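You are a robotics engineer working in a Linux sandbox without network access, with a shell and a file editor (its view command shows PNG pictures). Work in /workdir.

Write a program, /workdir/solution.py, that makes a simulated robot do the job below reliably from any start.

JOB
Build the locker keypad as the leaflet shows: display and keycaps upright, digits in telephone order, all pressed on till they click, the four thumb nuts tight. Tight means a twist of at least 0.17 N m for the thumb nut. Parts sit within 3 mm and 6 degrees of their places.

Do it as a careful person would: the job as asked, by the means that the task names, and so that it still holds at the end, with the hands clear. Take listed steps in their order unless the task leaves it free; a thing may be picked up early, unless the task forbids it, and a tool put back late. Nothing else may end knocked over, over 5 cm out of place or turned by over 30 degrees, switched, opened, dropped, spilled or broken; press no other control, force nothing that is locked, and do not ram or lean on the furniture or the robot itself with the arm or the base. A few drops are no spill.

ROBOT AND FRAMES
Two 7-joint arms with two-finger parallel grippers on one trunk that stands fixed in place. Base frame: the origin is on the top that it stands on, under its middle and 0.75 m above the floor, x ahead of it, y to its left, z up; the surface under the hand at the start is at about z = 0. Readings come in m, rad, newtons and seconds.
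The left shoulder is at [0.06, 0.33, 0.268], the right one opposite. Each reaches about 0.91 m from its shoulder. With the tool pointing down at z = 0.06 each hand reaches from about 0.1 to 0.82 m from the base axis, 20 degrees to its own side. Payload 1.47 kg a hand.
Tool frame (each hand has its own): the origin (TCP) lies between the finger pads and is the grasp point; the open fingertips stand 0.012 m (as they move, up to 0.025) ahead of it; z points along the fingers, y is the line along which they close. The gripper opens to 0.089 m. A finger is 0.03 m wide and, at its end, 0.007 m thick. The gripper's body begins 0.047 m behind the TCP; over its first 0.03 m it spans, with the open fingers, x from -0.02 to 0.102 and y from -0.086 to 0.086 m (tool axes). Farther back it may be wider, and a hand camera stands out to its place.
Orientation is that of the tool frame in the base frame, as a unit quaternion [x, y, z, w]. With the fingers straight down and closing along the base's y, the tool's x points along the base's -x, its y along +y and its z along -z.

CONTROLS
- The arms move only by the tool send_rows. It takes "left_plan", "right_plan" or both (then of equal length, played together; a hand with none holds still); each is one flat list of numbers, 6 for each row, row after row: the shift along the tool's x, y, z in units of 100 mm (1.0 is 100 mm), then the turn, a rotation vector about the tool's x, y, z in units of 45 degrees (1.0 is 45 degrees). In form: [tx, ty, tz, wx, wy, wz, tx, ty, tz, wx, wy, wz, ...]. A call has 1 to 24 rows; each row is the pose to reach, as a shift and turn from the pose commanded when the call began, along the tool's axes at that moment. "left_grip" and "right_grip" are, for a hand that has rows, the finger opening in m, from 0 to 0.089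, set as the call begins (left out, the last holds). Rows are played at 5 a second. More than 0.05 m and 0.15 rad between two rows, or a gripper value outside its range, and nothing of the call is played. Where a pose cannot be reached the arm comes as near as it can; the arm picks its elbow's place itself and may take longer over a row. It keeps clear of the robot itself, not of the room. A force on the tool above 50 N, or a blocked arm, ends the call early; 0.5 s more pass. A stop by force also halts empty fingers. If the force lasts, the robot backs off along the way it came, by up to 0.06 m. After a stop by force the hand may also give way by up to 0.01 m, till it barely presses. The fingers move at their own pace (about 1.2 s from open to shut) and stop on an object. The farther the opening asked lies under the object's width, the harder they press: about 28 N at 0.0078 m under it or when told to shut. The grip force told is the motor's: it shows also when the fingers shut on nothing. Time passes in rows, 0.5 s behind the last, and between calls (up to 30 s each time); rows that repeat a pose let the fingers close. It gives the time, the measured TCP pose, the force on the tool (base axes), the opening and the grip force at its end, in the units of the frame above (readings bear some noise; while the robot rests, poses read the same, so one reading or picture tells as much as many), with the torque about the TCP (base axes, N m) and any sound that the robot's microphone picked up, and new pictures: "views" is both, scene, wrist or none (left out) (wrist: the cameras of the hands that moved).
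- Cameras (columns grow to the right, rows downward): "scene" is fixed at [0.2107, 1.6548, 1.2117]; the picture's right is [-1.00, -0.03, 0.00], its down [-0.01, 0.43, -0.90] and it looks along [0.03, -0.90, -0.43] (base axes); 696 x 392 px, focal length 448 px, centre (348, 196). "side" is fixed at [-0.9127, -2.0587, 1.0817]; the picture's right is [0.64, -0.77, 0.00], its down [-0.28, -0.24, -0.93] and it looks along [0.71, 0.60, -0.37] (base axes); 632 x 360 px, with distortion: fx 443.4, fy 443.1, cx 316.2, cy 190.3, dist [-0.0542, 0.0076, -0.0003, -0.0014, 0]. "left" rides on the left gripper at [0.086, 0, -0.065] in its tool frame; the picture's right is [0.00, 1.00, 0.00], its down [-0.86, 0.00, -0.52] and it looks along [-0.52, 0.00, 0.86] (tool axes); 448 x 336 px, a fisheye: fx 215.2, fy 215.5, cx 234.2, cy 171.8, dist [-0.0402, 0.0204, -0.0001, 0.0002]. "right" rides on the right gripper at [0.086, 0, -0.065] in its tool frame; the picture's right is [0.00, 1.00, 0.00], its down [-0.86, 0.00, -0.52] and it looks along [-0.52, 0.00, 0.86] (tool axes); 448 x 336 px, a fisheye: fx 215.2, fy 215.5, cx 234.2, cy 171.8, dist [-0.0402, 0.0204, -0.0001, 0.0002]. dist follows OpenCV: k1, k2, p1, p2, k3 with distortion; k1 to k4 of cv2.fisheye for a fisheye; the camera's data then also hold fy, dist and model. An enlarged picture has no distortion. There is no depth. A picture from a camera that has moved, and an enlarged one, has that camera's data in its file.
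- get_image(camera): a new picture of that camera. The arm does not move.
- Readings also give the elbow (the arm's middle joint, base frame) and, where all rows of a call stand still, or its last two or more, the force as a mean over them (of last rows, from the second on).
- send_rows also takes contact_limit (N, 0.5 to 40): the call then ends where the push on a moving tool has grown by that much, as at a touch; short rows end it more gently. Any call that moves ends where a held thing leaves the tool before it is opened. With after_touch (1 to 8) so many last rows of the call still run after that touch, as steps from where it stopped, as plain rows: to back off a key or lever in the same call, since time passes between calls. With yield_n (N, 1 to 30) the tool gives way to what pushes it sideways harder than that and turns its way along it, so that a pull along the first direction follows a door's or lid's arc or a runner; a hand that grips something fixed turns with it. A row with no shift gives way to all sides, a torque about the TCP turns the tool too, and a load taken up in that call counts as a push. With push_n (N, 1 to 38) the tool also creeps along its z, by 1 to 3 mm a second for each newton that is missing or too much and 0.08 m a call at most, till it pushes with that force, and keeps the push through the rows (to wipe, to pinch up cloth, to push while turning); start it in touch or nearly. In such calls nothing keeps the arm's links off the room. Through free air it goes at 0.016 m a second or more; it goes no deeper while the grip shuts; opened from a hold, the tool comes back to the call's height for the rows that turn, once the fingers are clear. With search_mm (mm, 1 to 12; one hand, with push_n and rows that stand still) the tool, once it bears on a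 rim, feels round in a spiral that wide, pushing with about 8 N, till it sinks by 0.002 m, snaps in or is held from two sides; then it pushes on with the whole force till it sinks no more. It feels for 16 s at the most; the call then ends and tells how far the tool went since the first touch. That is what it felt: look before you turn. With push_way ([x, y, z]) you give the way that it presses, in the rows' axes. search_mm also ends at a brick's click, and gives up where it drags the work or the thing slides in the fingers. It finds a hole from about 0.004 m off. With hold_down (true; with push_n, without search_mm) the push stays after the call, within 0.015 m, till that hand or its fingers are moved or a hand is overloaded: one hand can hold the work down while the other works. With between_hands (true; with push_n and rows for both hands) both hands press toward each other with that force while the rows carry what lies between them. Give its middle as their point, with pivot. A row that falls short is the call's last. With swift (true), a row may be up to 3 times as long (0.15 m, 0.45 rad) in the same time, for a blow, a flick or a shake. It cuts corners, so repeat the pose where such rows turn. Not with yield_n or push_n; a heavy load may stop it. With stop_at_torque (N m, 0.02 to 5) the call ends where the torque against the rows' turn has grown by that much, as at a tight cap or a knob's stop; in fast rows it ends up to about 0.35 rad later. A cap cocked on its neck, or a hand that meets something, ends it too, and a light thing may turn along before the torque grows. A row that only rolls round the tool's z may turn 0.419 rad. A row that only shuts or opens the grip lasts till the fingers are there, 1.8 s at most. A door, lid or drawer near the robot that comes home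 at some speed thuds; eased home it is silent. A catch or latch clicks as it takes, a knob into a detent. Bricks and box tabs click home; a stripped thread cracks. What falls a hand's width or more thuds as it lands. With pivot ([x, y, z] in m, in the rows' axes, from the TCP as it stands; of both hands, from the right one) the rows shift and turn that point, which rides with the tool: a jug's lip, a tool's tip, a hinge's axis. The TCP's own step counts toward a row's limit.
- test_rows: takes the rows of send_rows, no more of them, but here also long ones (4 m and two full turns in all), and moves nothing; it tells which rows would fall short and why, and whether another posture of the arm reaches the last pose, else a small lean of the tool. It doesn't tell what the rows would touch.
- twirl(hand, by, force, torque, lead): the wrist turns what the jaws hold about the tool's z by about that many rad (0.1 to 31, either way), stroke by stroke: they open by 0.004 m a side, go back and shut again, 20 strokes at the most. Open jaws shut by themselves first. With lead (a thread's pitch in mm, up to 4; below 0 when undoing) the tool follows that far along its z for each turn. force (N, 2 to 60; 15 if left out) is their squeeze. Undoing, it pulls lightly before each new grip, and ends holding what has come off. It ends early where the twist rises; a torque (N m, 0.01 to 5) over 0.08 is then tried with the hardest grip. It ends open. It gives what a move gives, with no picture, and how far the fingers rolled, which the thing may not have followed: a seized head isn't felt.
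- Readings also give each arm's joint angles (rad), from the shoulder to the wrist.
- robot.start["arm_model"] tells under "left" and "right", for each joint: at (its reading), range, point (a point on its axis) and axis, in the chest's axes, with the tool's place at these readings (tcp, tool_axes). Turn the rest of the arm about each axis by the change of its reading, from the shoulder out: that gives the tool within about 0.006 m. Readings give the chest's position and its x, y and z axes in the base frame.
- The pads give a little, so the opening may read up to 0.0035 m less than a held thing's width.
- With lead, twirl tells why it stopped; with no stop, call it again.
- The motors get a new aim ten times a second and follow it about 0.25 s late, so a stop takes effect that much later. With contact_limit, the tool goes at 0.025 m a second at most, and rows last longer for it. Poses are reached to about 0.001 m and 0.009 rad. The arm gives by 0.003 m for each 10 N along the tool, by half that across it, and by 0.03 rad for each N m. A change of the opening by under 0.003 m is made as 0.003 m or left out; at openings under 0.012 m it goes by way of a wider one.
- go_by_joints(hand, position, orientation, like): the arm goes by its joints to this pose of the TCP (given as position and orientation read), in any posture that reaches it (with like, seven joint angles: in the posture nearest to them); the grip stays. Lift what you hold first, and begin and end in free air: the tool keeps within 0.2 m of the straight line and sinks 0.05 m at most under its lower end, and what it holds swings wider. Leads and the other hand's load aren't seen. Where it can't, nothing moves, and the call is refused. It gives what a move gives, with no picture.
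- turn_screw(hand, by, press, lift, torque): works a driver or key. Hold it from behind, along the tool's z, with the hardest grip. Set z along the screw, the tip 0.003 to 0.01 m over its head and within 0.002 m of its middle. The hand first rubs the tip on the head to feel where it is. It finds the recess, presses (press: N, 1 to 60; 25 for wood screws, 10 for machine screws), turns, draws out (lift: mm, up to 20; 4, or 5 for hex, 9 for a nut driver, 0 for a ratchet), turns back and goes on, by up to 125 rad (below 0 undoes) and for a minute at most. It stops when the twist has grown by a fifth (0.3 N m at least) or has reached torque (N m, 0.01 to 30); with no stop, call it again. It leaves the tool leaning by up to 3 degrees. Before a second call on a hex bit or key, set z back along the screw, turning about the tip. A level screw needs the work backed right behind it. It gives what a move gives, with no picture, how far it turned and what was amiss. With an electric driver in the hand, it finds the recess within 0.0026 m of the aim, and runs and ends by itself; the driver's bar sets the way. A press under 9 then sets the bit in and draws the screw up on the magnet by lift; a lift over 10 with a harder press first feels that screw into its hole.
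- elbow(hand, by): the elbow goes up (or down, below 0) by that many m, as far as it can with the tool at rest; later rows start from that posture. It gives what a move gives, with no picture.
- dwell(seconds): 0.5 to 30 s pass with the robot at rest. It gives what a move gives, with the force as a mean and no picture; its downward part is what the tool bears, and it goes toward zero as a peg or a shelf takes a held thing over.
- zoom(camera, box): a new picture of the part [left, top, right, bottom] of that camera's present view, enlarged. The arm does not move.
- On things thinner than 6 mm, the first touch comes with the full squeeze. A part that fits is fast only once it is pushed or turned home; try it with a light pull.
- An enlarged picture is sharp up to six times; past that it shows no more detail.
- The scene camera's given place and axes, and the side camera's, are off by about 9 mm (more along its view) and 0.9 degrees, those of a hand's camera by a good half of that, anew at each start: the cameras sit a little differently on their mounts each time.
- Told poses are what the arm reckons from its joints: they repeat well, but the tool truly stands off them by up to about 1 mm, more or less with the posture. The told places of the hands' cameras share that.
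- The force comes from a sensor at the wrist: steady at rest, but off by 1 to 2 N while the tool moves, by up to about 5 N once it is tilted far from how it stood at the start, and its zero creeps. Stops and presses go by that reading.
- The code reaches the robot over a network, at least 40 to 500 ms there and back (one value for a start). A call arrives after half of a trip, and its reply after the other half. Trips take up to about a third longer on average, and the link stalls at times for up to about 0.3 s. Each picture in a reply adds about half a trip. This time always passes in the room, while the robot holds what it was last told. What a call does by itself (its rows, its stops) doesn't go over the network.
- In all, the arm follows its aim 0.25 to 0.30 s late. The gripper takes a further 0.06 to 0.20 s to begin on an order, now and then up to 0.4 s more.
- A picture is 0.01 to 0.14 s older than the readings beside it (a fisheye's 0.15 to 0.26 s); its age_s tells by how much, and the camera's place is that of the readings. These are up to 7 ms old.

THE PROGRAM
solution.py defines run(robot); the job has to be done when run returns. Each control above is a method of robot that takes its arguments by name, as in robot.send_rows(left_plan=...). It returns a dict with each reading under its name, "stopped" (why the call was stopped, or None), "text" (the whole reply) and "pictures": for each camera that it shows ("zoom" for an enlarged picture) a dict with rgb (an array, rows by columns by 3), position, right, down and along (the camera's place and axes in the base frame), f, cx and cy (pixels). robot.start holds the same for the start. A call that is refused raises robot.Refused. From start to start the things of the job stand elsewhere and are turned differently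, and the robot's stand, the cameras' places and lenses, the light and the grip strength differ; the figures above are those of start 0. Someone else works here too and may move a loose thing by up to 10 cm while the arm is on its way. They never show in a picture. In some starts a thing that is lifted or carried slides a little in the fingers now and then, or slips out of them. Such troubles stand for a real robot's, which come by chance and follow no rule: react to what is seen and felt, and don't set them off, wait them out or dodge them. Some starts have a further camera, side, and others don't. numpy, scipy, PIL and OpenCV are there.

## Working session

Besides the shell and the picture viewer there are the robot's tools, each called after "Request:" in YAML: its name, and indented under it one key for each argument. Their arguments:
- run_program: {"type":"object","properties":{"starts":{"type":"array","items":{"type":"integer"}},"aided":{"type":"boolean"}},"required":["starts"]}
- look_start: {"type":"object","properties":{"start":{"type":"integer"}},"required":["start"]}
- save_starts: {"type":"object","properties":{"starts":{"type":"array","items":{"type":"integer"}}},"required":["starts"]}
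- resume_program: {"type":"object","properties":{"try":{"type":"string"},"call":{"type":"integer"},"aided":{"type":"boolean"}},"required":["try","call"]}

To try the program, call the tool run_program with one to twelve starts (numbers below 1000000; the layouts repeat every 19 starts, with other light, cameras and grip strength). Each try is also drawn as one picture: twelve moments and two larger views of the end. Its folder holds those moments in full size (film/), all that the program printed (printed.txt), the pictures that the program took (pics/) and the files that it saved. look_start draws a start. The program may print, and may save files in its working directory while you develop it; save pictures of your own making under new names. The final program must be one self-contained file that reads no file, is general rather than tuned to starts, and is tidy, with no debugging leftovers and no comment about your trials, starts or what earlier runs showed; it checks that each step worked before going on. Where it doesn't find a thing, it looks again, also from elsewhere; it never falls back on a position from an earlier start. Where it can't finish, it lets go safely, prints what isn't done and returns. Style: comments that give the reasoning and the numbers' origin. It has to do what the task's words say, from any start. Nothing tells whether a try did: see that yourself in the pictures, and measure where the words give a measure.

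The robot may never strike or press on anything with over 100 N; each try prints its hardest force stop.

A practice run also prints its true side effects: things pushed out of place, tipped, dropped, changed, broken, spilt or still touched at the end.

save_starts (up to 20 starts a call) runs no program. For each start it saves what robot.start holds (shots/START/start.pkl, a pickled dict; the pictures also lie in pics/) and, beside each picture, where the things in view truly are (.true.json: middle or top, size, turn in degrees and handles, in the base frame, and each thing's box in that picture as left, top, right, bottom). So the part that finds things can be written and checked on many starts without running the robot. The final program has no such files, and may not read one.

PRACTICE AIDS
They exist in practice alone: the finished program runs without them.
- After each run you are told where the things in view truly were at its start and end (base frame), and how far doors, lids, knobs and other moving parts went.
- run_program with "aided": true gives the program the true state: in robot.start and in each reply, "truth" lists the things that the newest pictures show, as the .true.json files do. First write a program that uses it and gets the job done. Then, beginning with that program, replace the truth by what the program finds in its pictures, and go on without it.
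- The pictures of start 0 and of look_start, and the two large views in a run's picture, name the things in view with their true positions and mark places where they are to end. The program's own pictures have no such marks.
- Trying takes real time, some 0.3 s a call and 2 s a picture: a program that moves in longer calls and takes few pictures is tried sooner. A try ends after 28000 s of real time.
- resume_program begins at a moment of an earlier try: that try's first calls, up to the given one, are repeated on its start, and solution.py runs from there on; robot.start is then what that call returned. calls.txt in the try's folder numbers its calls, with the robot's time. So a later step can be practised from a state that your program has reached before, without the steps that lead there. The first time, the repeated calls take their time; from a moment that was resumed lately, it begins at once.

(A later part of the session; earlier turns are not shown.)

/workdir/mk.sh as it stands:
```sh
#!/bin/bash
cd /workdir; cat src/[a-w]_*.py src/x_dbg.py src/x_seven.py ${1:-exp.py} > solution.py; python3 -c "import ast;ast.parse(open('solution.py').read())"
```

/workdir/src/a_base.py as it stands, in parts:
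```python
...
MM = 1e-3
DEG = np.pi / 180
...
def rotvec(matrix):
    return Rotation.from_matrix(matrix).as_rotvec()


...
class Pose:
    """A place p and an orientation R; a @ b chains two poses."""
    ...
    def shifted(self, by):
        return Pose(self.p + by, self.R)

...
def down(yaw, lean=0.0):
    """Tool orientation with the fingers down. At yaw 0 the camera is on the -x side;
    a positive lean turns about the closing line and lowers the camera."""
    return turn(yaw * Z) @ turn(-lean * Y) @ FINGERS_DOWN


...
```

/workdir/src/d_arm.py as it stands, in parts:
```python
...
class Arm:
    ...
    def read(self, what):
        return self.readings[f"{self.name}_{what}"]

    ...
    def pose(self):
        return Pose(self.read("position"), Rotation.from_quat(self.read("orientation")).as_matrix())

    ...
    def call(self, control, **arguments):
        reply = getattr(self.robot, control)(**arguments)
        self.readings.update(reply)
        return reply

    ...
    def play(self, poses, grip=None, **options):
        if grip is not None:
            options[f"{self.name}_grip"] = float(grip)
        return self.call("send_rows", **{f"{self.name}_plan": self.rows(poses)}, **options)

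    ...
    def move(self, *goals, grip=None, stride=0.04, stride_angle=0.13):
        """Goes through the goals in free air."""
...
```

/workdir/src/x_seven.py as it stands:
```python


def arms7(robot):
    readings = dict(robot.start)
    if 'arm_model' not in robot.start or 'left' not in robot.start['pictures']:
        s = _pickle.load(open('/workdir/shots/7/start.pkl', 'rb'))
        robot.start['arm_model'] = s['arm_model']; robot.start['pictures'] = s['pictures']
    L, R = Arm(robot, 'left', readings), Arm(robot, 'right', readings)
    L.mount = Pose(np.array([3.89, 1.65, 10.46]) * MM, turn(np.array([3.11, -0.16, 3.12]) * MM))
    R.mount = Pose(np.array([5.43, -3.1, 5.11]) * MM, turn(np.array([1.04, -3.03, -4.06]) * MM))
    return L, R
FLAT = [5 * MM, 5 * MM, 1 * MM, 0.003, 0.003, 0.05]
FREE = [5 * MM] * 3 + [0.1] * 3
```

View /workdir/runs/009_start7/film.png

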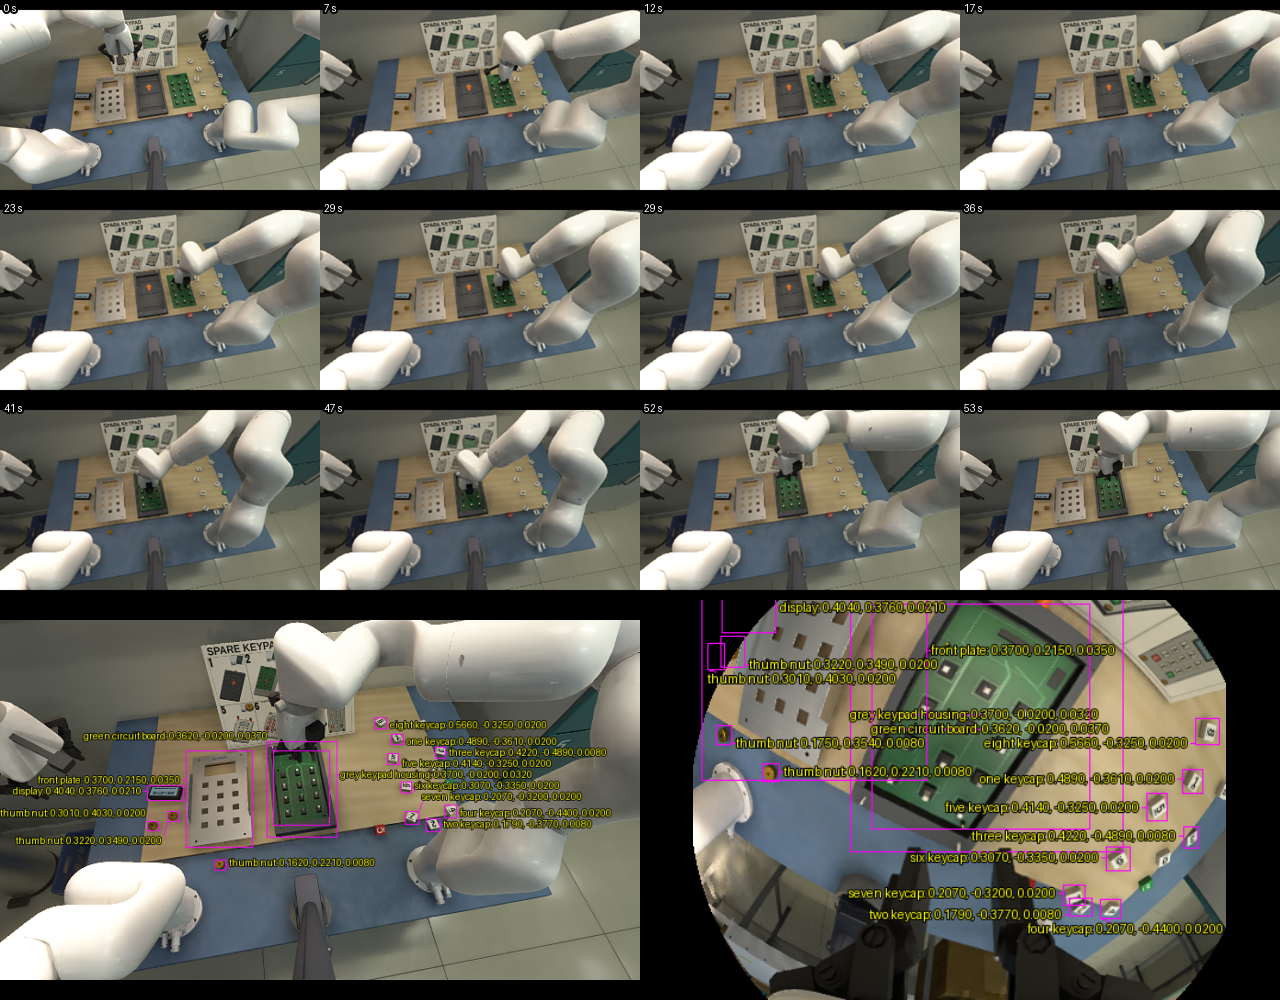

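```bash
cd /workdir && cat > exp.py <<'EOF'


def run(robot):
    L, R = arms7(robot)
    rng = np.random.default_rng(0)
    for g in (Pose((0.36, -0.05, 0.12), down(-180 * DEG)), Pose((0.40, -0.05, 0.10), down(-90 * DEG))):
        R.move(g.shifted(0.02 * Z)); R.move(g); print('first', (R.pose.p - g.p) * 1000)
        for hop in (0.002, 0.005, 0.01):
            for k in range(5):
                g2 = g.shifted(np.r_[rng.uniform(-0.5, 0.5, 2), 0] * MM)
                R.play([g2.shifted(hop * Z), g2.shifted(hop * Z), g2.shifted(hop / 2 * Z), g2])
                print('hop', hop, (R.pose.p - g2.p) * 1000, np.degrees(rotvec(R.pose.R @ g2.R.T)))
        p = R.pose
        for k in range(1, 7):
            R.play([R.pose.shifted(-0.003 * Z * f) for f in (1/3, 2/3, 1)]); print('down', (R.pose.p - p.p) * 1000)
    p = R.pose
    for k in range(12):
        R.call('send_rows', right_plan=[0.002, 0, 0, 0, 0, 0]); print('x', (R.pose.p - p.p) @ p.R * 1000, R.read('joint angles'))
    for k in range(12):
        R.call('send_rows', right_plan=[-0.002, 0, 0, 0, 0, 0]); print('-x', (R.pose.p - p.p) @ p.R * 1000, R.read('joint angles'))
EOF
./mk.sh
```

```text
(no output)
```

Request:
resume_program:
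  try: "009_start7"
  call: 39

```text
start 7: the program ran to its end; ended at 143 s after 70 calls; force stops 0; side effects: none; picture: runs/010_start7/film.png
truly, at the start (base frame, m): grey keypad housing middle [0.37, -0.02, 0.032], turned -90.0 degrees; green circuit board middle [0.36, -0.21, 0.025], turned -90.0 degrees; front plate middle [0.37, 0.215, 0.035], turned -90.0 degrees; display middle [0.404, 0.376, 0.021], turned 80.0 degrees; thumb nut middle [0.301, 0.403, 0.02], turned -160.0 degrees; thumb nut middle [0.322, 0.349, 0.02], turned 109.0 degrees; thumb nut middle [0.162, 0.221, 0.008], turned -110.0 degrees; thumb nut middle [0.175, 0.354, 0.008], turned -17.0 degrees; one keycap middle [0.489, -0.361, 0.02], turned -79.0 degrees; two keycap middle [0.179, -0.377, 0.008], turned 95.0 degrees; three keycap middle [0.422, -0.489, 0.008], turned 154.0 degrees; four keycap middle [0.207, -0.44, 0.02], turned -169.0 degrees; five keycap middle [0.414, -0.325, 0.02], turned -113.0 degrees; six keycap middle [0.307, -0.335, 0.02], turned 162.0 degrees; seven keycap middle [0.207, -0.32, 0.02], turned -127.0 degrees; eight keycap middle [0.566, -0.325, 0.02], turned -151.0 degrees
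truly, at the end (base frame, m): grey keypad housing middle [0.37, -0.02, 0.032], turned -90.0 degrees; green circuit board middle [0.362, -0.02, 0.037], turned -90.0 degrees; front plate middle [0.37, 0.215, 0.035], turned -90.0 degrees; display middle [0.404, 0.376, 0.021], turned 80.0 degrees; thumb nut middle [0.301, 0.403, 0.02], turned -160.0 degrees; thumb nut middle [0.322, 0.349, 0.02], turned 109.0 degrees; thumb nut middle [0.162, 0.221, 0.008], turned -110.0 degrees; thumb nut middle [0.175, 0.354, 0.008], turned -17.0 degrees; one keycap middle [0.489, -0.361, 0.02], turned -79.0 degrees; two keycap middle [0.179, -0.377, 0.008], turned 95.0 degrees; three keycap middle [0.422, -0.489, 0.008], turned 154.0 degrees; four keycap middle [0.207, -0.44, 0.02], turned -169.0 degrees; five keycap middle [0.414, -0.325, 0.02], turned -113.0 degrees; six keycap middle [0.307, -0.335, 0.02], turned 162.0 degrees; seven keycap middle [0.207, -0.32, 0.02], turned -127.0 degrees; eight keycap middle [0.566, -0.325, 0.02], turned -151.0 degrees
 ] [ 0.24  0.08 -0.  ]
hop 0.002 [-0.64  0.48 -0.5 ] [-0.41 -0.24 -0.  ]
hop 0.002 [ 0.17 -0.21  0.5 ] [ 0.16  0.16 -0.  ]
hop 0.002 [ 0.41  0.31 -0.5 ] [ 0.16  0.16 -0.  ]
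hop 0.002 [-0.33 -0.36  0.3 ] [-0.32 -0.32 -0.  ]
hop 0.005 [-0.17  0.38  0.  ] [ 0.16  0.16 -0.  ]
hop 0.005 [ 0.21 -0.04  0.1 ] [ 0.   -0.16 -0.  ]
hop 0.005 [-0.49 -0.39 -0.1 ] [-0.32  0.16 -0.  ]
hop 0.005 [0.57 0.18 0.3 ] [ 0.16  0.16 -0.  ]
hop 0.005 [-0.38  0.07 -0.2 ] [ 0.16 -0.32 -0.  ]
hop 0.01 [ 0.21  0.16 -0.5 ] [ 0.08  0.24 -0.  ]
hop 0.01 [-0.18  0.34  0.3 ] [-0.41 -0.24 -0.  ]
hop 0.01 [ 0.26 -0.55  0.  ] [ 0.08  0.24 -0.  ]
hop 0.01 [0.05 0.3  0.1 ] [ 0.   -0.16 -0.  ]
hop 0.01 [ 0.07 -0.15 -0.1 ] [ 0.   -0.16 -0.  ]
down [-0.2 -0.3 -2.8]
down [-0.2  0.  -6.1]
down [-0.3 -0.3 -9.6]
down [ -0.4   0.  -11.9]
down [ -0.3  -0.1 -15.4]
down [  0.    0.2 -17.5]
x [-0.1 -0.1  0.1] [0.689, 0.134, 0.0, 2.346, -0.003, 0.66, -0.88]
x [-0.1 -0.1  0.1] [0.689, 0.134, 0.0, 2.346, -0.003, 0.66, -0.88]
x [-0.1 -0.1  0.1] [0.689, 0.134, 0.0, 2.346, -0.003, 0.66, -0.88]
x [ 0.8 -0.   0.1] [0.691, 0.136, 0.0, 2.342, -0.003, 0.66, -0.878]
x [0.7 0.1 0.1] [0.691, 0.136, 0.0, 2.342, -0.003, 0.66, -0.878]
x [0.7 0.1 0.1] [0.691, 0.136, 0.0, 2.342, -0.003, 0.66, -0.878]
x [0.7 0.1 0.1] [0.691, 0.136, 0.0, 2.342, -0.003, 0.66, -0.878]
x [0.7 0.1 0.1] [0.691, 0.136, 0.0, 2.342, -0.003, 0.66, -0.878]
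x [ 1.9 -0.   0.1] [0.691, 0.14, 0.002, 2.339, -0.003, 0.661, -0.876]
x [ 1.7 -0.   0.2] [0.691, 0.138, 0.002, 2.339, -0.003, 0.66, -0.876]
x [ 1.7 -0.   0.2] [0.691, 0.14, 0.002, 2.339, -0.003, 0.66, -0.876]
x [ 1.8 -0.   0.2] [0.691, 0.138, 0.002, 2.339, -0.003, 0.66, -0.876]
-x [ 1.7 -0.   0.2] [0.691, 0.14, 0.002, 2.339, -0.003, 0.66, -0.876]
-x [ 1.8 -0.   0.2] [0.691, 0.14, 0.002, 2.339, -0.003, 0.66, -0.876]
-x [ 1.8 -0.   0.2] [0.691, 0.138, 0.002, 2.339, -0.003, 0.66, -0.876]
-x [ 1.8 -0.   0.2] [0.691, 0.138, 0.002, 2.339, -0.003, 0.66, -0.876]
-x [ 1.8 -0.   0.2] [0.691, 0.138, 0.002, 2.339, -0.003, 0.66, -0.876]
-x [ 0.8 -0.1  0.2] [0.689, 0.136, 0.0, 2.342, -0.003, 0.66, -0.878]
-x [ 0.9 -0.2  0.3] [0.691, 0.136, 0.0, 2.342, -0.003, 0.66, -0.876]
-x [ 0.9 -0.2  0.3] [0.691, 0.136, 0.0, 2.342, -0.003, 0.66, -0.876]
-x [ 0.9 -0.2  0.3] [0.691, 0.136, 0.0, 2.342, -0.003, 0.66, -0.876]
-x [-0.1 -0.4  0.4] [0.689, 0.134, 0.0, 2.346, -0.003, 0.658, -0.878]
-x [ 0.  -0.4  0.3] [0.689, 0.134, 0.0, 2.346, -0.003, 0.658, -0.878]
-x [ 0.  -0.4  0.3] [0.689, 0.134, 0.0, 2.346, -0.003, 0.658, -0.878]
```

```bash
cd /workdir && cat runs/010_start7/printed.txt | head -30; cat > exp.py <<'EOF'


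def run(robot):
    L, R = arms7(robot)
    g = Pose((0.36, -0.05, 0.12), down(-150 * DEG))
    R.move(g.shifted(0.02 * Z)); R.move(g); print('first', (R.pose.p - g.p) * 1000)
    for axis in (X, Y, Z):
        d = R.pose.R.T @ axis * 0.001
        for s in [1] * 25 + [-1] * 25:
            r = R.call('send_rows', right_plan=[*map(float, s * d), 0, 0, 0]); print(axis, s, R.pose.p * 1000, R.read('orientation'))
    print(r['text'])
EOF
./mk.sh
```

```text
first [-0.1 -0.2  0.3]
hop 0.002 [ 0.06  0.33 -0.2 ] [-0.    0.11  0.23]
hop 0.002 [-0.34 -0.12  0.2 ] [-0.    0.23  0.23]
hop 0.002 [ 0.29 -0.11  0.3 ] [ 0.   -0.23 -0.34]
hop 0.002 [ 0.49 -0.33  0.  ] [-0.    0.23  0.23]
hop 0.002 [-0.84  0.56  0.1 ] [-0.11 -0.34 -0.34]
hop 0.005 [ 0.28 -0.1  -0.6 ] [-0.    0.23  0.23]
hop 0.005 [ 0.14 -0.13 -0.1 ] [-0.    0.23  0.23]
hop 0.005 [ 0.27 -0.28  0.5 ] [-0.11 -0.34 -0.34]
hop 0.005 [ 0.14  0.06 -0.2 ] [-0.    0.23  0.23]
hop 0.005 [-0.4   0.38 -0.1 ] [-0.11 -0.34 -0.34]
hop 0.01 [ 0.27 -0.42 -0.1 ] [0.46 0.23 0.23]
hop 0.01 [-0.37 -0.45  0.4 ] [-0.23 -0.11  0.11]
hop 0.01 [ 0.38  0.22 -0.1 ] [ 0.11  0.11 -0.34]
hop 0.01 [ 0.    0.12 -0.5 ] [0.11 0.11 0.11]
hop 0.01 [-0.69 -0.05  0.3 ] [-0.11 -0.34  0.11]
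down [ 0.1 -0.1 -3.4]
down [ 0.4  0.  -5.6]
down [ 0.3  0.3 -9. ]
down [  0.6   0.5 -12.5]
down [  0.5   0.4 -15. ]
down [  0.7   0.4 -18.3]
first [-0.1  0.3 -0.2]
hop 0.002 [ 0.61 -0.99  0.8 ] [ 0.24  0.08 -0.  ]
hop 0.002 [-0.64  0.48 -0.5 ] [-0.41 -0.24 -0.  ]
hop 0.002 [ 0.17 -0.21  0.5 ] [ 0.16  0.16 -0.  ]
hop 0.002 [ 0.41  0.31 -0.5 ] [ 0.16  0.16 -0.  ]
hop 0.002 [-0.33 -0.36  0.3 ] [-0.32 -0.32 -0.  ]
hop 0.005 [-0.17  0.38  0.  ] [ 0.16  0.16 -0.  ]
hop 0.005 [ 0.21 -0.04  0.1 ] [ 0.   -0.16 -0.  ]
```

Request:
resume_program:
  try: "009_start7"
  call: 39

```text
start 7: the program ran to its end; ended at 192 s after 152 calls; force stops 0; side effects: none; picture: runs/011_start7/film.png
truly, at the start (base frame, m): grey keypad housing middle [0.37, -0.02, 0.032], turned -90.0 degrees; green circuit board middle [0.36, -0.21, 0.025], turned -90.0 degrees; front plate middle [0.37, 0.215, 0.035], turned -90.0 degrees; display middle [0.404, 0.376, 0.021], turned 80.0 degrees; thumb nut middle [0.301, 0.403, 0.02], turned -160.0 degrees; thumb nut middle [0.322, 0.349, 0.02], turned 109.0 degrees; thumb nut middle [0.162, 0.221, 0.008], turned -110.0 degrees; thumb nut middle [0.175, 0.354, 0.008], turned -17.0 degrees; one keycap middle [0.489, -0.361, 0.02], turned -79.0 degrees; two keycap middle [0.179, -0.377, 0.008], turned 95.0 degrees; three keycap middle [0.422, -0.489, 0.008], turned 154.0 degrees; four keycap middle [0.207, -0.44, 0.02], turned -169.0 degrees; five keycap middle [0.414, -0.325, 0.02], turned -113.0 degrees; six keycap middle [0.307, -0.335, 0.02], turned 162.0 degrees; seven keycap middle [0.207, -0.32, 0.02], turned -127.0 degrees; eight keycap middle [0.566, -0.325, 0.02], turned -151.0 degrees
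truly, at the end (base frame, m): grey keypad housing middle [0.37, -0.02, 0.032], turned -90.0 degrees; green circuit board middle [0.362, -0.02, 0.037], turned -90.0 degrees; front plate middle [0.37, 0.215, 0.035], turned -90.0 degrees; display middle [0.404, 0.376, 0.021], turned 80.0 degrees; thumb nut middle [0.301, 0.403, 0.02], turned -160.0 degrees; thumb nut middle [0.322, 0.349, 0.02], turned 109.0 degrees; thumb nut middle [0.162, 0.221, 0.008], turned -110.0 degrees; thumb nut middle [0.175, 0.354, 0.008], turned -17.0 degrees; one keycap middle [0.489, -0.361, 0.02], turned -79.0 degrees; two keycap middle [0.179, -0.377, 0.008], turned 95.0 degrees; three keycap middle [0.422, -0.489, 0.008], turned 154.0 degrees; four keycap middle [0.207, -0.44, 0.02], turned -169.0 degrees; five keycap middle [0.414, -0.325, 0.02], turned -113.0 degrees; six keycap middle [0.307, -0.335, 0.02], turned 162.0 degrees; seven keycap middle [0.207, -0.32, 0.02], turned -127.0 degrees; eight keycap middle [0.566, -0.325, 0.02], turned -151.0 degrees
0.001]
[0. 0. 1.] 1 [359.6 -49.3 121.8] [0.965, 0.261, 0.002, -0.001]
[0. 0. 1.] -1 [359.6 -49.2 121.8] [0.965, 0.261, 0.002, -0.001]
[0. 0. 1.] -1 [359.6 -49.3 121.8] [0.965, 0.261, 0.002, -0.001]
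[0. 0. 1.] -1 [359.6 -49.2 121.8] [0.965, 0.261, 0.002, -0.001]
[0. 0. 1.] -1 [359.6 -49.3 121.8] [0.965, 0.261, 0.002, -0.001]
[0. 0. 1.] -1 [359.6 -49.3 121.8] [0.965, 0.261, 0.002, -0.001]
[0. 0. 1.] -1 [359.6 -49.2 121.8] [0.965, 0.261, 0.002, -0.001]
[0. 0. 1.] -1 [359.6 -49.2 121.8] [0.965, 0.261, 0.002, -0.001]
[0. 0. 1.] -1 [359.6 -49.3 121.8] [0.965, 0.261, 0.002, -0.001]
[0. 0. 1.] -1 [359.6 -49.2 121.8] [0.965, 0.261, 0.002, -0.001]
[0. 0. 1.] -1 [359.8 -49.3 120.6] [0.965, 0.261, 0.002, -0.001]
[0. 0. 1.] -1 [359.8 -49.2 120.8] [0.965, 0.261, 0.002, -0.001]
[0. 0. 1.] -1 [359.8 -49.2 120.8] [0.965, 0.261, 0.002, -0.001]
[0. 0. 1.] -1 [359.8 -49.2 120.7] [0.965, 0.261, 0.002, -0.001]
[0. 0. 1.] -1 [359.8 -49.3 120.7] [0.965, 0.261, 0.002, -0.001]
[0. 0. 1.] -1 [359.8 -49.3 120.7] [0.965, 0.261, 0.002, -0.001]
[0. 0. 1.] -1 [359.8 -49.3 120.7] [0.965, 0.261, 0.002, -0.001]
[0. 0. 1.] -1 [359.8 -49.2 120.7] [0.965, 0.261, 0.002, -0.001]
[0. 0. 1.] -1 [359.8 -49.2 120.7] [0.965, 0.261, 0.002, -0.001]
[0. 0. 1.] -1 [359.8 -49.2 120.7] [0.965, 0.261, 0.002, -0.001]
[0. 0. 1.] -1 [359.7 -49.6 119.7] [0.965, 0.261, 0.002, -0.001]
[0. 0. 1.] -1 [359.8 -49.5 119.8] [0.965, 0.261, 0.002, -0.001]
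[0. 0. 1.] -1 [359.8 -49.6 119.8] [0.965, 0.261, 0.002, -0.001]
[0. 0. 1.] -1 [359.8 -49.6 119.8] [0.965, 0.261, 0.002, -0.001]
[0. 0. 1.] -1 [359.8 -49.5 119.8] [0.965, 0.261, 0.002, -0.001]
[0. 0. 1.] -1 [359.8 -49.6 119.8] [0.965, 0.261, 0.002, -0.001]
t: 192.3
left_position: [0.3001, 0.4488, 0.2991]
left_orientation: [-0.501, 0.866, 0.001, 0.001]
left_wrist_force: [0.7, 0.4, 0.3]
left_moment: [-0.05, 0.11, 0.0]
left_opening: 0.0888
left_grip_force: 0.2
left_joint angles: [0.182, -0.84, -0.433, 2.443, -0.321, 1.492, -2.185]
left_elbow: [-0.1192, 0.3849, 0.499]
right_position: [0.3598, -0.0496, 0.1198]
right_orientation: [0.965, 0.261, 0.002, -0.001]
right_wrist_force: [0.0, -0.1, -0.2]
right_moment: [0.01, -0.01, -0.01]
right_opening: 0.0297
right_grip_force: 0.1
right_joint angles: [0.869, -0.035, -0.115, 2.423, -0.009, 0.75, 0.23]
right_elbow: [0.0921, -0.3021, 0.5629]
right joints allow a turn about the tool's z of: [2.793, -3.142]
chest position: [-0.0, 0.0001, 0.268]
chest axes: [[1.0, 0.0, 0.0], [0.0, 1.0, 0.0], [0.0, 0.0, 1.0]]
head pan, tilt: [-0.155, 1.058]
```

```bash
cd /workdir && cat runs/011_start7/printed.txt | uniq -c | cut -c1-150
```

```text
      1 first [ 0.4  0.9 -0.4]
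      2 [1. 0. 0.] 1 [359.4 -49.3 119.7] [0.965, 0.261, 0.002, -0.001]
      1 [1. 0. 0.] 1 [360.7 -49.6 119.4] [0.965, 0.261, 0.002, -0.001]
      6 [1. 0. 0.] 1 [360.6 -49.6 119.4] [0.965, 0.261, 0.002, -0.001]
      1 [1. 0. 0.] 1 [361.5 -49.7 119.6] [0.965, 0.261, 0.002, -0.001]
      6 [1. 0. 0.] 1 [361.4 -49.6 119.6] [0.965, 0.261, 0.002, -0.001]
      8 [1. 0. 0.] 1 [362.3 -49.8 119.5] [0.965, 0.261, 0.002, -0.001]
      1 [1. 0. 0.] 1 [363.6 -49.9 119.4] [0.965, 0.261, 0.002, -0.001]
      2 [1. 0. 0.] -1 [363.5 -49.9 119.4] [0.965, 0.261, 0.002, -0.001]
      7 [1. 0. 0.] -1 [362.3 -49.8 119.4] [0.965, 0.261, 0.002, -0.001]
      1 [1. 0. 0.] -1 [361.4 -49.7 119.2] [0.965, 0.261, 0.002, -0.001]
      4 [1. 0. 0.] -1 [361.4 -49.8 119.2] [0.965, 0.261, 0.002, -0.001]
      1 [1. 0. 0.] -1 [361.5 -49.8 119.2] [0.965, 0.261, 0.002, -0.001]
      1 [1. 0. 0.] -1 [361.4 -49.8 119.2] [0.965, 0.261, 0.002, -0.001]
      1 [1. 0. 0.] -1 [360.4 -49.6 119.4] [0.965, 0.261, 0.002, -0.001]
      6 [1. 0. 0.] -1 [360.5 -49.6 119.4] [0.965, 0.261, 0.002, -0.001]
      1 [1. 0. 0.] -1 [359.5 -49.4 119.4] [0.965, 0.261, 0.002, -0.001]
      1 [1. 0. 0.] -1 [359.6 -49.5 119.4] [0.965, 0.261, 0.002, -0.001]
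      3 [0. 1. 0.] 1 [359.6 -49.5 119.4] [0.965, 0.261, 0.002, -0.001]
      1 [0. 1. 0.] 1 [359.7 -48.2 119.2] [0.965, 0.261, 0.002, -0.001]
      6 [0. 1. 0.] 1 [359.8 -48.3 119.2] [0.965, 0.261, 0.002, -0.001]
      4 [0. 1. 0.] 1 [359.7 -47.4 119.2] [0.965, 0.261, 0.002, -0.001]
      2 [0. 1. 0.] 1 [359.8 -47.4 119.2] [0.965, 0.261, 0.002, -0.001]
      1 [0. 1. 0.] 1 [359.7 -47.4 119.2] [0.965, 0.261, 0.002, -0.001]
      1 [0. 1. 0.] 1 [359.8 -46.4 120.3] [0.965, 0.261, 0.002, -0.001]
      1 [0. 1. 0.] 1 [359.9 -46.4 120.2] [0.965, 0.261, 0.002, -0.001]
      5 [0. 1. 0.] 1 [359.9 -46.4 120.3] [0.965, 0.261, 0.002, -0.001]
      1 [0. 1. 0.] 1 [360.2 -45.3 120.1] [0.965, 0.261, 0.002, -0.001]
      2 [0. 1. 0.] -1 [360.3 -45.4 120.1] [0.965, 0.261, 0.002, -0.001]
      1 [0. 1. 0.] -1 [360.  -46.6 120. ] [0.965, 0.261, 0.002, -0.001]
      1 [0. 1. 0.] -1 [359.9 -46.5 120.1] [0.965, 0.261, 0.002, -0.001]
      2 [0. 1. 0.] -1 [359.9 -46.6 120.1] [0.965, 0.261, 0.002, -0.001]
      3 [0. 1. 0.] -1 [359.9 -46.5 120.1] [0.965, 0.261, 0.002, -0.001]
      7 [0. 1. 0.] -1 [359.9 -47.7 119.9] [0.965, 0.261, 0.002, -0.001]
      1 [0. 1. 0.] -1 [359.9 -48.4 119.9] [0.965, 0.261, 0.002, -0.001]
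      1 [0. 1. 0.] -1 [359.8 -48.4 119.9] [0.965, 0.261, 0.002, -0.001]
      1 [0. 1. 0.] -1 [359.8 -48.3 119.9] [0.965, 0.261, 0.002, -0.001]
      1 [0. 1. 0.] -1 [359.8 -48.4 119.9] [0.965, 0.261, 0.002, -0.001]
      2 [0. 1. 0.] -1 [359.8 -48.3 119.9] [0.965, 0.261, 0.002, -0.001]
      1 [0. 1. 0.] -1 [359.8 -48.4 119.9] [0.965, 0.261, 0.002, -0.001]
      1 [0. 1. 0.] -1 [359.7 -49.6 120.1] [0.965, 0.261, 0.002, -0.001]
      1 [0. 1. 0.] -1 [359.6 -49.5 120. ] [0.965, 0.261, 0.002, -0.001]
      2 [0. 0. 1.] 1 [359.6 -49.5 120. ] [0.965, 0.261, 0.002, -0.001]
      1 [0. 0. 1.] 1 [359.6 -49.5 120.1] [0.965, 0.261, 0.002, -0.001]
      5 [0. 0. 1.] 1 [359.6 -49.5 120. ] [0.965, 0.261, 0.002, -0.001]
      1 [0. 0. 1.] 1 [359.7 -49.5 121.1] [0.965, 0.261, 0.002, -0.001]
      1 [0. 0. 1.] 1 [359.7 -49.5 121. ] [0.965, 0.261, 0.002, -0.001]
      8 [0. 0. 1.] 1 [359.7 -49.4 121. ] [0.965, 0.261, 0.002, -0.001]
      1 [0. 0. 1.] 1 [359.7 -49.2 121.9] [0.965, 0.261, 0.002, -0.001]
      1 [0. 0. 1.] 1 [359.6 -49.3 121.8] [0.965, 0.261, 0.002, -0.001]
      3 [0. 0. 1.] 1 [359.6 -49.2 121.8] [0.965, 0.261, 0.002, -0.001]
      2 [0. 0. 1.] 1 [359.6 -49.3 121.8] [0.965, 0.261, 0.002, -0.001]
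      1 [0. 0. 1.] -1 [359.6 -49.2 121.8] [0.965, 0.261, 0.002, -0.001]
      1 [0. 0. 1.] -1 [359.6 -49.3 121.8] [0.965, 0.261, 0.002, -0.001]
      1 [0. 0. 1.] -1 [359.6 -49.2 121.8] [0.965, 0.261, 0.002, -0.001]
      2 [0. 0. 1.] -1 [359.6 -49.3 121.8] [0.965, 0.261, 0.002, -0.001]
      2 [0. 0. 1.] -1 [359.6 -49.2 121.8] [0.965, 0.261, 0.002, -0.001]
      1 [0. 0. 1.] -1 [359.6 -49.3 121.8] [0.965, 0.261, 0.002, -0.001]
      1 [0. 0. 1.] -1 [359.6 -49.2 121.8] [0.965, 0.261, 0.002, -0.001]
      1 [0. 0. 1.] -1 [359.8 -49.3 120.6] [0.965, 0.261, 0.002, -0.001]
      2 [0. 0. 1.] -1 [359.8 -49.2 120.8] [0.965, 0.261, 0.002, -0.001]
      1 [0. 0. 1.] -1 [359.8 -49.2 120.7] [0.965, 0.261, 0.002, -0.001]
      3 [0. 0. 1.] -1 [359.8 -49.3 120.7] [0.965, 0.261, 0.002, -0.001]
      3 [0. 0. 1.] -1 [359.8 -49.2 120.7] [0.965, 0.261, 0.002, -0.001]
      1 [0. 0. 1.] -1 [359.7 -49.6 119.7] [0.965, 0.261, 0.002, -0.001]
      1 [0. 0. 1.] -1 [359.8 -49.5 119.8] [0.965, 0.261, 0.002, -0.001]
      2 [0. 0. 1.] -1 [359.8 -49.6 119.8] [0.965, 0.261, 0.002, -0.001]
      1 [0. 0. 1.] -1 [359.8 -49.5 119.8] [0.965, 0.261, 0.002, -0.001]
      1 [0. 0. 1.] -1 [359.8 -49.6 119.8] [0.965, 0.261, 0.002, -0.001]
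      1 t: 192.3
      1 left_position: [0.3001, 0.4488, 0.2991]
      1 left_orientation: [-0.501, 0.866, 0.001, 0.001]
      1 left_wrist_force: [0.7, 0.4, 0.3]
      1 left_moment: [-0.05, 0.11, 0.0]
      1 left_opening: 0.0888
      1 left_grip_force: 0.2
      1 left_joint angles: [0.182, -0.84, -0.433, 2.443, -0.321, 1.492, -2.185]
      1 left_elbow: [-0.1192, 0.3849, 0.499]
      1 right_position: [0.3598, -0.0496, 0.1198]
      1 right_orientation: [0.965, 0.261, 0.002, -0.001]
      1 right_wrist_force: [0.0, -0.1, -0.2]
      1 right_moment: [0.01, -0.01, -0.01]
      1 right_opening: 0.0297
      1 right_grip_force: 0.1
      1 right_joint angles: [0.869, -0.035, -0.115, 2.423, -0.009, 0.75, 0.23]
      1 right_elbow: [0.0921, -0.3021, 0.5629]
      1 right joints allow a turn about the tool's z of: [2.793, -3.142]
      1 chest position: [-0.0, 0.0001, 0.268]
      1 chest axes: [[1.0, 0.0, 0.0], [0.0, 1.0, 0.0], [0.0, 0.0, 1.0]]
      1 head pan, tilt: [-0.155, 1.058]
```

```bash
cd /workdir && cat > exp.py <<'EOF'


def run(robot):
    L, R = arms7(robot)
    g = Pose((0.36, -0.05, 0.12), down(-180 * DEG))
    R.move(g.shifted(0.02 * Z)); R.move(g); print('first', (R.pose.p - g.p) * 1000)
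    last = None
    for d, n in (([0.002, 0.001, 0, 0, 0, 0], 30), ([0.001, 0, -0.003, 0, 0, 0], 20), ([0, 0, 0, 0.002, 0, 0], 16), ([0, 0, 0, 0, 0.001, 0.003], 16)):
        for k in range(n):
            r = R.call('send_rows', right_plan=d); print(d, k, R.pose.p * 1000, R.read('orientation'))
EOF
./mk.sh
```

```text
(no output)
```

Request:
resume_program:
  try: "009_start7"
  call: 39

```text
start 7: the program ran to its end; ended at 131 s after 84 calls; force stops 0; side effects: none; picture: runs/012_start7/film.png
truly, at the start (base frame, m): grey keypad housing middle [0.37, -0.02, 0.032], turned -90.0 degrees; green circuit board middle [0.36, -0.21, 0.025], turned -90.0 degrees; front plate middle [0.37, 0.215, 0.035], turned -90.0 degrees; display middle [0.404, 0.376, 0.021], turned 80.0 degrees; thumb nut middle [0.301, 0.403, 0.02], turned -160.0 degrees; thumb nut middle [0.322, 0.349, 0.02], turned 109.0 degrees; thumb nut middle [0.162, 0.221, 0.008], turned -110.0 degrees; thumb nut middle [0.175, 0.354, 0.008], turned -17.0 degrees; one keycap middle [0.489, -0.361, 0.02], turned -79.0 degrees; two keycap middle [0.179, -0.377, 0.008], turned 95.0 degrees; three keycap middle [0.422, -0.489, 0.008], turned 154.0 degrees; four keycap middle [0.207, -0.44, 0.02], turned -169.0 degrees; five keycap middle [0.414, -0.325, 0.02], turned -113.0 degrees; six keycap middle [0.307, -0.335, 0.02], turned 162.0 degrees; seven keycap middle [0.207, -0.32, 0.02], turned -127.0 degrees; eight keycap middle [0.566, -0.325, 0.02], turned -151.0 degrees
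truly, at the end (base frame, m): grey keypad housing middle [0.37, -0.02, 0.032], turned -90.0 degrees; green circuit board middle [0.362, -0.02, 0.037], turned -90.0 degrees; front plate middle [0.37, 0.215, 0.035], turned -90.0 degrees; display middle [0.404, 0.376, 0.021], turned 80.0 degrees; thumb nut middle [0.301, 0.403, 0.02], turned -160.0 degrees; thumb nut middle [0.322, 0.349, 0.02], turned 109.0 degrees; thumb nut middle [0.162, 0.221, 0.008], turned -110.0 degrees; thumb nut middle [0.175, 0.354, 0.008], turned -17.0 degrees; one keycap middle [0.489, -0.361, 0.02], turned -79.0 degrees; two keycap middle [0.179, -0.377, 0.008], turned 95.0 degrees; three keycap middle [0.422, -0.489, 0.008], turned 154.0 degrees; four keycap middle [0.207, -0.44, 0.02], turned -169.0 degrees; five keycap middle [0.414, -0.325, 0.02], turned -113.0 degrees; six keycap middle [0.307, -0.335, 0.02], turned 162.0 degrees; seven keycap middle [0.207, -0.32, 0.02], turned -127.0 degrees; eight keycap middle [0.566, -0.325, 0.02], turned -151.0 degrees
] 18 [367.7 -52.8 125.8] [1.0, 0.0, 0.0, -0.001]
[0.001, 0, -0.003, 0, 0, 0] 19 [367.7 -52.8 125.8] [1.0, 0.0, 0.0, -0.001]
[0, 0, 0, 0.002, 0, 0] 0 [367.7 -52.8 125.8] [1.0, 0.0, 0.0, -0.001]
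[0, 0, 0, 0.002, 0, 0] 1 [367.7 -52.8 125.8] [1.0, 0.0, 0.0, -0.001]
[0, 0, 0, 0.002, 0, 0] 2 [367.7 -52.8 125.8] [1.0, 0.0, 0.0, -0.001]
[0, 0, 0, 0.002, 0, 0] 3 [367.7 -52.8 125.8] [1.0, 0.0, 0.0, -0.001]
[0, 0, 0, 0.002, 0, 0] 4 [367.7 -52.8 125.8] [1.0, 0.0, 0.0, -0.001]
[0, 0, 0, 0.002, 0, 0] 5 [367.7 -53.1 125.7] [1.0, -0.001, 0.001, -0.005]
[0, 0, 0, 0.002, 0, 0] 6 [367.7 -52.9 125.8] [1.0, 0.0, 0.001, -0.005]
[0, 0, 0, 0.002, 0, 0] 7 [367.7 -53.  125.8] [1.0, 0.0, 0.001, -0.005]
[0, 0, 0, 0.002, 0, 0] 8 [367.7 -53.  125.8] [1.0, 0.0, 0.001, -0.005]
[0, 0, 0, 0.002, 0, 0] 9 [367.7 -53.  125.8] [1.0, 0.0, 0.001, -0.005]
[0, 0, 0, 0.002, 0, 0] 10 [367.7 -53.  125.8] [1.0, 0.0, 0.001, -0.005]
[0, 0, 0, 0.002, 0, 0] 11 [367.9 -52.4 125.8] [1.0, 0.0, 0.002, -0.01]
[0, 0, 0, 0.002, 0, 0] 12 [367.8 -52.5 125.8] [1.0, 0.0, 0.002, -0.01]
[0, 0, 0, 0.002, 0, 0] 13 [367.8 -52.4 125.8] [1.0, 0.0, 0.002, -0.01]
[0, 0, 0, 0.002, 0, 0] 14 [367.8 -52.5 125.8] [1.0, 0.0, 0.002, -0.01]
[0, 0, 0, 0.002, 0, 0] 15 [367.8 -52.5 125.8] [1.0, 0.0, 0.002, -0.01]
[0, 0, 0, 0, 0.001, 0.003] 0 [367.8 -52.4 125.8] [1.0, 0.0, 0.002, -0.01]
[0, 0, 0, 0, 0.001, 0.003] 1 [367.8 -52.5 125.8] [1.0, 0.0, 0.002, -0.01]
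[0, 0, 0, 0, 0.001, 0.003] 2 [368.  -52.6 125.9] [1.0, -0.005, 0.003, -0.014]
[0, 0, 0, 0, 0.001, 0.003] 3 [367.8 -52.6 125.7] [1.0, -0.004, 0.002, -0.014]
[0, 0, 0, 0, 0.001, 0.003] 4 [367.8 -52.6 125.7] [1.0, -0.004, 0.002, -0.014]
[0, 0, 0, 0, 0.001, 0.003] 5 [367.8 -52.6 125.7] [1.0, -0.004, 0.002, -0.014]
[0, 0, 0, 0, 0.001, 0.003] 6 [367.9 -52.6 125.7] [1.0, -0.009, 0.002, -0.014]
[0, 0, 0, 0, 0.001, 0.003] 7 [367.9 -52.6 125.7] [1.0, -0.009, 0.002, -0.014]
[0, 0, 0, 0, 0.001, 0.003] 8 [367.9 -52.6 125.7] [1.0, -0.009, 0.002, -0.014]
[0, 0, 0, 0, 0.001, 0.003] 9 [367.9 -52.5 125.7] [1.0, -0.013, 0.002, -0.014]
[0, 0, 0, 0, 0.001, 0.003] 10 [367.9 -52.6 125.7] [1.0, -0.013, 0.002, -0.014]
[0, 0, 0, 0, 0.001, 0.003] 11 [367.9 -52.5 125.7] [1.0, -0.013, 0.002, -0.014]
[0, 0, 0, 0, 0.001, 0.003] 12 [367.9 -52.5 125.7] [1.0, -0.013, 0.002, -0.014]
[0, 0, 0, 0, 0.001, 0.003] 13 [368.  -53.  126.7] [1.0, -0.018, 0.003, -0.014]
[0, 0, 0, 0, 0.001, 0.003] 14 [368.  -53.1 126.6] [1.0, -0.017, 0.002, -0.014]
[0, 0, 0, 0, 0.001, 0.003] 15 [368.  -53.1 126.6] [1.0, -0.017, 0.002, -0.014]
```

```bash
cd /workdir && cat runs/012_start7/printed.txt | cut -c1-150
```

```text
first [ 0.3  0.2 -0.1]
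[0.002, 0.001, 0, 0, 0, 0] 0 [360.2 -49.8 120.2] [1.0, 0.0, 0.0, -0.001]
[0.002, 0.001, 0, 0, 0, 0] 1 [360.3 -49.8 120.2] [1.0, 0.0, 0.0, -0.001]
[0.002, 0.001, 0, 0, 0, 0] 2 [360.3 -49.8 120.2] [1.0, 0.0, 0.0, -0.001]
[0.002, 0.001, 0, 0, 0, 0] 3 [361.2 -50.2 120.1] [1.0, 0.0, 0.0, -0.001]
[0.002, 0.001, 0, 0, 0, 0] 4 [361.1 -50.1 120.1] [1.0, 0.0, 0.0, -0.001]
[0.002, 0.001, 0, 0, 0, 0] 5 [361.1 -50.1 120.1] [1.0, 0.0, 0.0, -0.001]
[0.002, 0.001, 0, 0, 0, 0] 6 [361.1 -50.1 120.1] [1.0, 0.0, 0.0, -0.001]
[0.002, 0.001, 0, 0, 0, 0] 7 [361.1 -50.1 120.1] [1.0, 0.0, 0.0, -0.001]
[0.002, 0.001, 0, 0, 0, 0] 8 [361.9 -51.1 120.1] [1.0, 0.0, 0.0, -0.001]
[0.002, 0.001, 0, 0, 0, 0] 9 [361.9 -51.  120.1] [1.0, 0.0, 0.0, -0.001]
[0.002, 0.001, 0, 0, 0, 0] 10 [361.9 -51.  120.1] [1.0, 0.0, 0.0, -0.001]
[0.002, 0.001, 0, 0, 0, 0] 11 [361.9 -51.  120.1] [1.0, 0.0, 0.0, -0.001]
[0.002, 0.001, 0, 0, 0, 0] 12 [361.9 -51.  120.1] [1.0, 0.0, 0.0, -0.001]
[0.002, 0.001, 0, 0, 0, 0] 13 [363.  -51.3 120. ] [1.0, 0.0, 0.0, -0.001]
[0.002, 0.001, 0, 0, 0, 0] 14 [362.9 -51.2 120. ] [1.0, 0.0, 0.0, -0.001]
[0.002, 0.001, 0, 0, 0, 0] 15 [362.9 -51.2 120. ] [1.0, 0.0, 0.0, -0.001]
[0.002, 0.001, 0, 0, 0, 0] 16 [363.  -51.2 120. ] [1.0, 0.0, 0.0, -0.001]
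[0.002, 0.001, 0, 0, 0, 0] 17 [364.3 -51.5 119.9] [1.0, 0.0, 0.0, -0.001]
[0.002, 0.001, 0, 0, 0, 0] 18 [364.2 -51.4 119.9] [1.0, 0.0, 0.0, -0.001]
[0.002, 0.001, 0, 0, 0, 0] 19 [364.2 -51.4 119.9] [1.0, 0.0, 0.0, -0.001]
[0.002, 0.001, 0, 0, 0, 0] 20 [364.2 -51.4 119.9] [1.0, 0.0, 0.0, -0.001]
[0.002, 0.001, 0, 0, 0, 0] 21 [364.2 -51.4 119.9] [1.0, 0.0, 0.0, -0.001]
[0.002, 0.001, 0, 0, 0, 0] 22 [364.9 -52.6 119.8] [1.0, 0.0, 0.0, -0.001]
[0.002, 0.001, 0, 0, 0, 0] 23 [364.8 -52.5 119.8] [1.0, 0.0, 0.0, -0.001]
[0.002, 0.001, 0, 0, 0, 0] 24 [364.8 -52.5 119.8] [1.0, 0.0, 0.0, -0.001]
[0.002, 0.001, 0, 0, 0, 0] 25 [364.8 -52.5 119.8] [1.0, 0.0, 0.0, -0.001]
[0.002, 0.001, 0, 0, 0, 0] 26 [364.8 -52.5 119.8] [1.0, 0.0, 0.0, -0.001]
[0.002, 0.001, 0, 0, 0, 0] 27 [366.1 -52.7 119.9] [1.0, 0.0, 0.0, -0.001]
[0.002, 0.001, 0, 0, 0, 0] 28 [365.9 -52.6 119.9] [1.0, 0.0, 0.0, -0.001]
[0.002, 0.001, 0, 0, 0, 0] 29 [366.  -52.7 119.9] [1.0, 0.0, 0.0, -0.001]
[0.001, 0, -0.003, 0, 0, 0] 0 [366.  -52.7 119.9] [1.0, 0.0, 0.0, -0.001]
[0.001, 0, -0.003, 0, 0, 0] 1 [365.7 -52.9 121. ] [1.0, 0.0, 0.0, -0.001]
[0.001, 0, -0.003, 0, 0, 0] 2 [365.7 -52.9 120.9] [1.0, 0.0, 0.0, -0.001]
[0.001, 0, -0.003, 0, 0, 0] 3 [365.7 -52.9 120.9] [1.0, 0.0, 0.0, -0.001]
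[0.001, 0, -0.003, 0, 0, 0] 4 [366.8 -53.  121.6] [1.0, 0.0, 0.0, -0.001]
[0.001, 0, -0.003, 0, 0, 0] 5 [366.7 -52.9 121.6] [1.0, 0.0, 0.0, -0.001]
[0.001, 0, -0.003, 0, 0, 0] 6 [366.7 -52.9 121.6] [1.0, 0.0, 0.0, -0.001]
[0.001, 0, -0.003, 0, 0, 0] 7 [366.7 -52.9 121.6] [1.0, 0.0, 0.0, -0.001]
[0.001, 0, -0.003, 0, 0, 0] 8 [366.9 -52.9 122.7] [1.0, 0.0, 0.0, -0.001]
[0.001, 0, -0.003, 0, 0, 0] 9 [366.9 -53.  122.6] [1.0, 0.0, 0.0, -0.001]
[0.001, 0, -0.003, 0, 0, 0] 10 [366.9 -52.9 122.7] [1.0, 0.0, 0.0, -0.001]
[0.001, 0, -0.003, 0, 0, 0] 11 [366.7 -52.9 123.9] [1.0, 0.0, 0.0, -0.001]
[0.001, 0, -0.003, 0, 0, 0] 12 [366.7 -52.9 123.8] [1.0, 0.0, 0.0, -0.001]
[0.001, 0, -0.003, 0, 0, 0] 13 [366.7 -52.9 123.8] [1.0, 0.0, 0.0, -0.001]
[0.001, 0, -0.003, 0, 0, 0] 14 [367.9 -52.8 124.6] [1.0, 0.0, 0.0, -0.001]
[0.001, 0, -0.003, 0, 0, 0] 15 [367.8 -52.8 124.5] [1.0, 0.0, 0.0, -0.001]
[0.001, 0, -0.003, 0, 0, 0] 16 [367.8 -52.8 124.6] [1.0, 0.0, 0.0, -0.001]
[0.001, 0, -0.003, 0, 0, 0] 17 [367.7 -52.8 125.9] [1.0, 0.0, 0.0, -0.001]
[0.001, 0, -0.003, 0, 0, 0] 18 [367.7 -52.8 125.8] [1.0, 0.0, 0.0, -0.001]
[0.001, 0, -0.003, 0, 0, 0] 19 [367.7 -52.8 125.8] [1.0, 0.0, 0.0, -0.001]
[0, 0, 0, 0.002, 0, 0] 0 [367.7 -52.8 125.8] [1.0, 0.0, 0.0, -0.001]
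[0, 0, 0, 0.002, 0, 0] 1 [367.7 -52.8 125.8] [1.0, 0.0, 0.0, -0.001]
[0, 0, 0, 0.002, 0, 0] 2 [367.7 -52.8 125.8] [1.0, 0.0, 0.0, -0.001]
[0, 0, 0, 0.002, 0, 0] 3 [367.7 -52.8 125.8] [1.0, 0.0, 0.0, -0.001]
[0, 0, 0, 0.002, 0, 0] 4 [367.7 -52.8 125.8] [1.0, 0.0, 0.0, -0.001]
[0, 0, 0, 0.002, 0, 0] 5 [367.7 -53.1 125.7] [1.0, -0.001, 0.001, -0.005]
[0, 0, 0, 0.002, 0, 0] 6 [367.7 -52.9 125.8] [1.0, 0.0, 0.001, -0.005]
[0, 0, 0, 0.002, 0, 0] 7 [367.7 -53.  125.8] [1.0, 0.0, 0.001, -0.005]
[0, 0, 0, 0.002, 0, 0] 8 [367.7 -53.  125.8] [1.0, 0.0, 0.001, -0.005]
[0, 0, 0, 0.002, 0, 0] 9 [367.7 -53.  125.8] [1.0, 0.0, 0.001, -0.005]
[0, 0, 0, 0.002, 0, 0] 10 [367.7 -53.  125.8] [1.0, 0.0, 0.001, -0.005]
[0, 0, 0, 0.002, 0, 0] 11 [367.9 -52.4 125.8] [1.0, 0.0, 0.002, -0.01]
[0, 0, 0, 0.002, 0, 0] 12 [367.8 -52.5 125.8] [1.0, 0.0, 0.002, -0.01]
[0, 0, 0, 0.002, 0, 0] 13 [367.8 -52.4 125.8] [1.0, 0.0, 0.002, -0.01]
[0, 0, 0, 0.002, 0, 0] 14 [367.8 -52.5 125.8] [1.0, 0.0, 0.002, -0.01]
[0, 0, 0, 0.002, 0, 0] 15 [367.8 -52.5 125.8] [1.0, 0.0, 0.002, -0.01]
[0, 0, 0, 0, 0.001, 0.003] 0 [367.8 -52.4 125.8] [1.0, 0.0, 0.002, -0.01]
[0, 0, 0, 0, 0.001, 0.003] 1 [367.8 -52.5 125.8] [1.0, 0.0, 0.002, -0.01]
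[0, 0, 0, 0, 0.001, 0.003] 2 [368.  -52.6 125.9] [1.0, -0.005, 0.003, -0.014]
[0, 0, 0, 0, 0.001, 0.003] 3 [367.8 -52.6 125.7] [1.0, -0.004, 0.002, -0.014]
[0, 0, 0, 0, 0.001, 0.003] 4 [367.8 -52.6 125.7] [1.0, -0.004, 0.002, -0.014]
[0, 0, 0, 0, 0.001, 0.003] 5 [367.8 -52.6 125.7] [1.0, -0.004, 0.002, -0.014]
[0, 0, 0, 0, 0.001, 0.003] 6 [367.9 -52.6 125.7] [1.0, -0.009, 0.002, -0.014]
[0, 0, 0, 0, 0.001, 0.003] 7 [367.9 -52.6 125.7] [1.0, -0.009, 0.002, -0.014]
[0, 0, 0, 0, 0.001, 0.003] 8 [367.9 -52.6 125.7] [1.0, -0.009, 0.002, -0.014]
[0, 0, 0, 0, 0.001, 0.003] 9 [367.9 -52.5 125.7] [1.0, -0.013, 0.002, -0.014]
[0, 0, 0, 0, 0.001, 0.003] 10 [367.9 -52.6 125.7] [1.0, -0.013, 0.002, -0.014]
[0, 0, 0, 0, 0.001, 0.003] 11 [367.9 -52.5 125.7] [1.0, -0.013, 0.002, -0.014]
[0, 0, 0, 0, 0.001, 0.003] 12 [367.9 -52.5 125.7] [1.0, -0.013, 0.002, -0.014]
[0, 0, 0, 0, 0.001, 0.003] 13 [368.  -53.  126.7] [1.0, -0.018, 0.003, -0.014]
[0, 0, 0, 0, 0.001, 0.003] 14 [368.  -53.1 126.6] [1.0, -0.017, 0.002, -0.014]
[0, 0, 0, 0, 0.001, 0.003] 15 [368.  -53.1 126.6] [1.0, -0.017, 0.002, -0.014]
```

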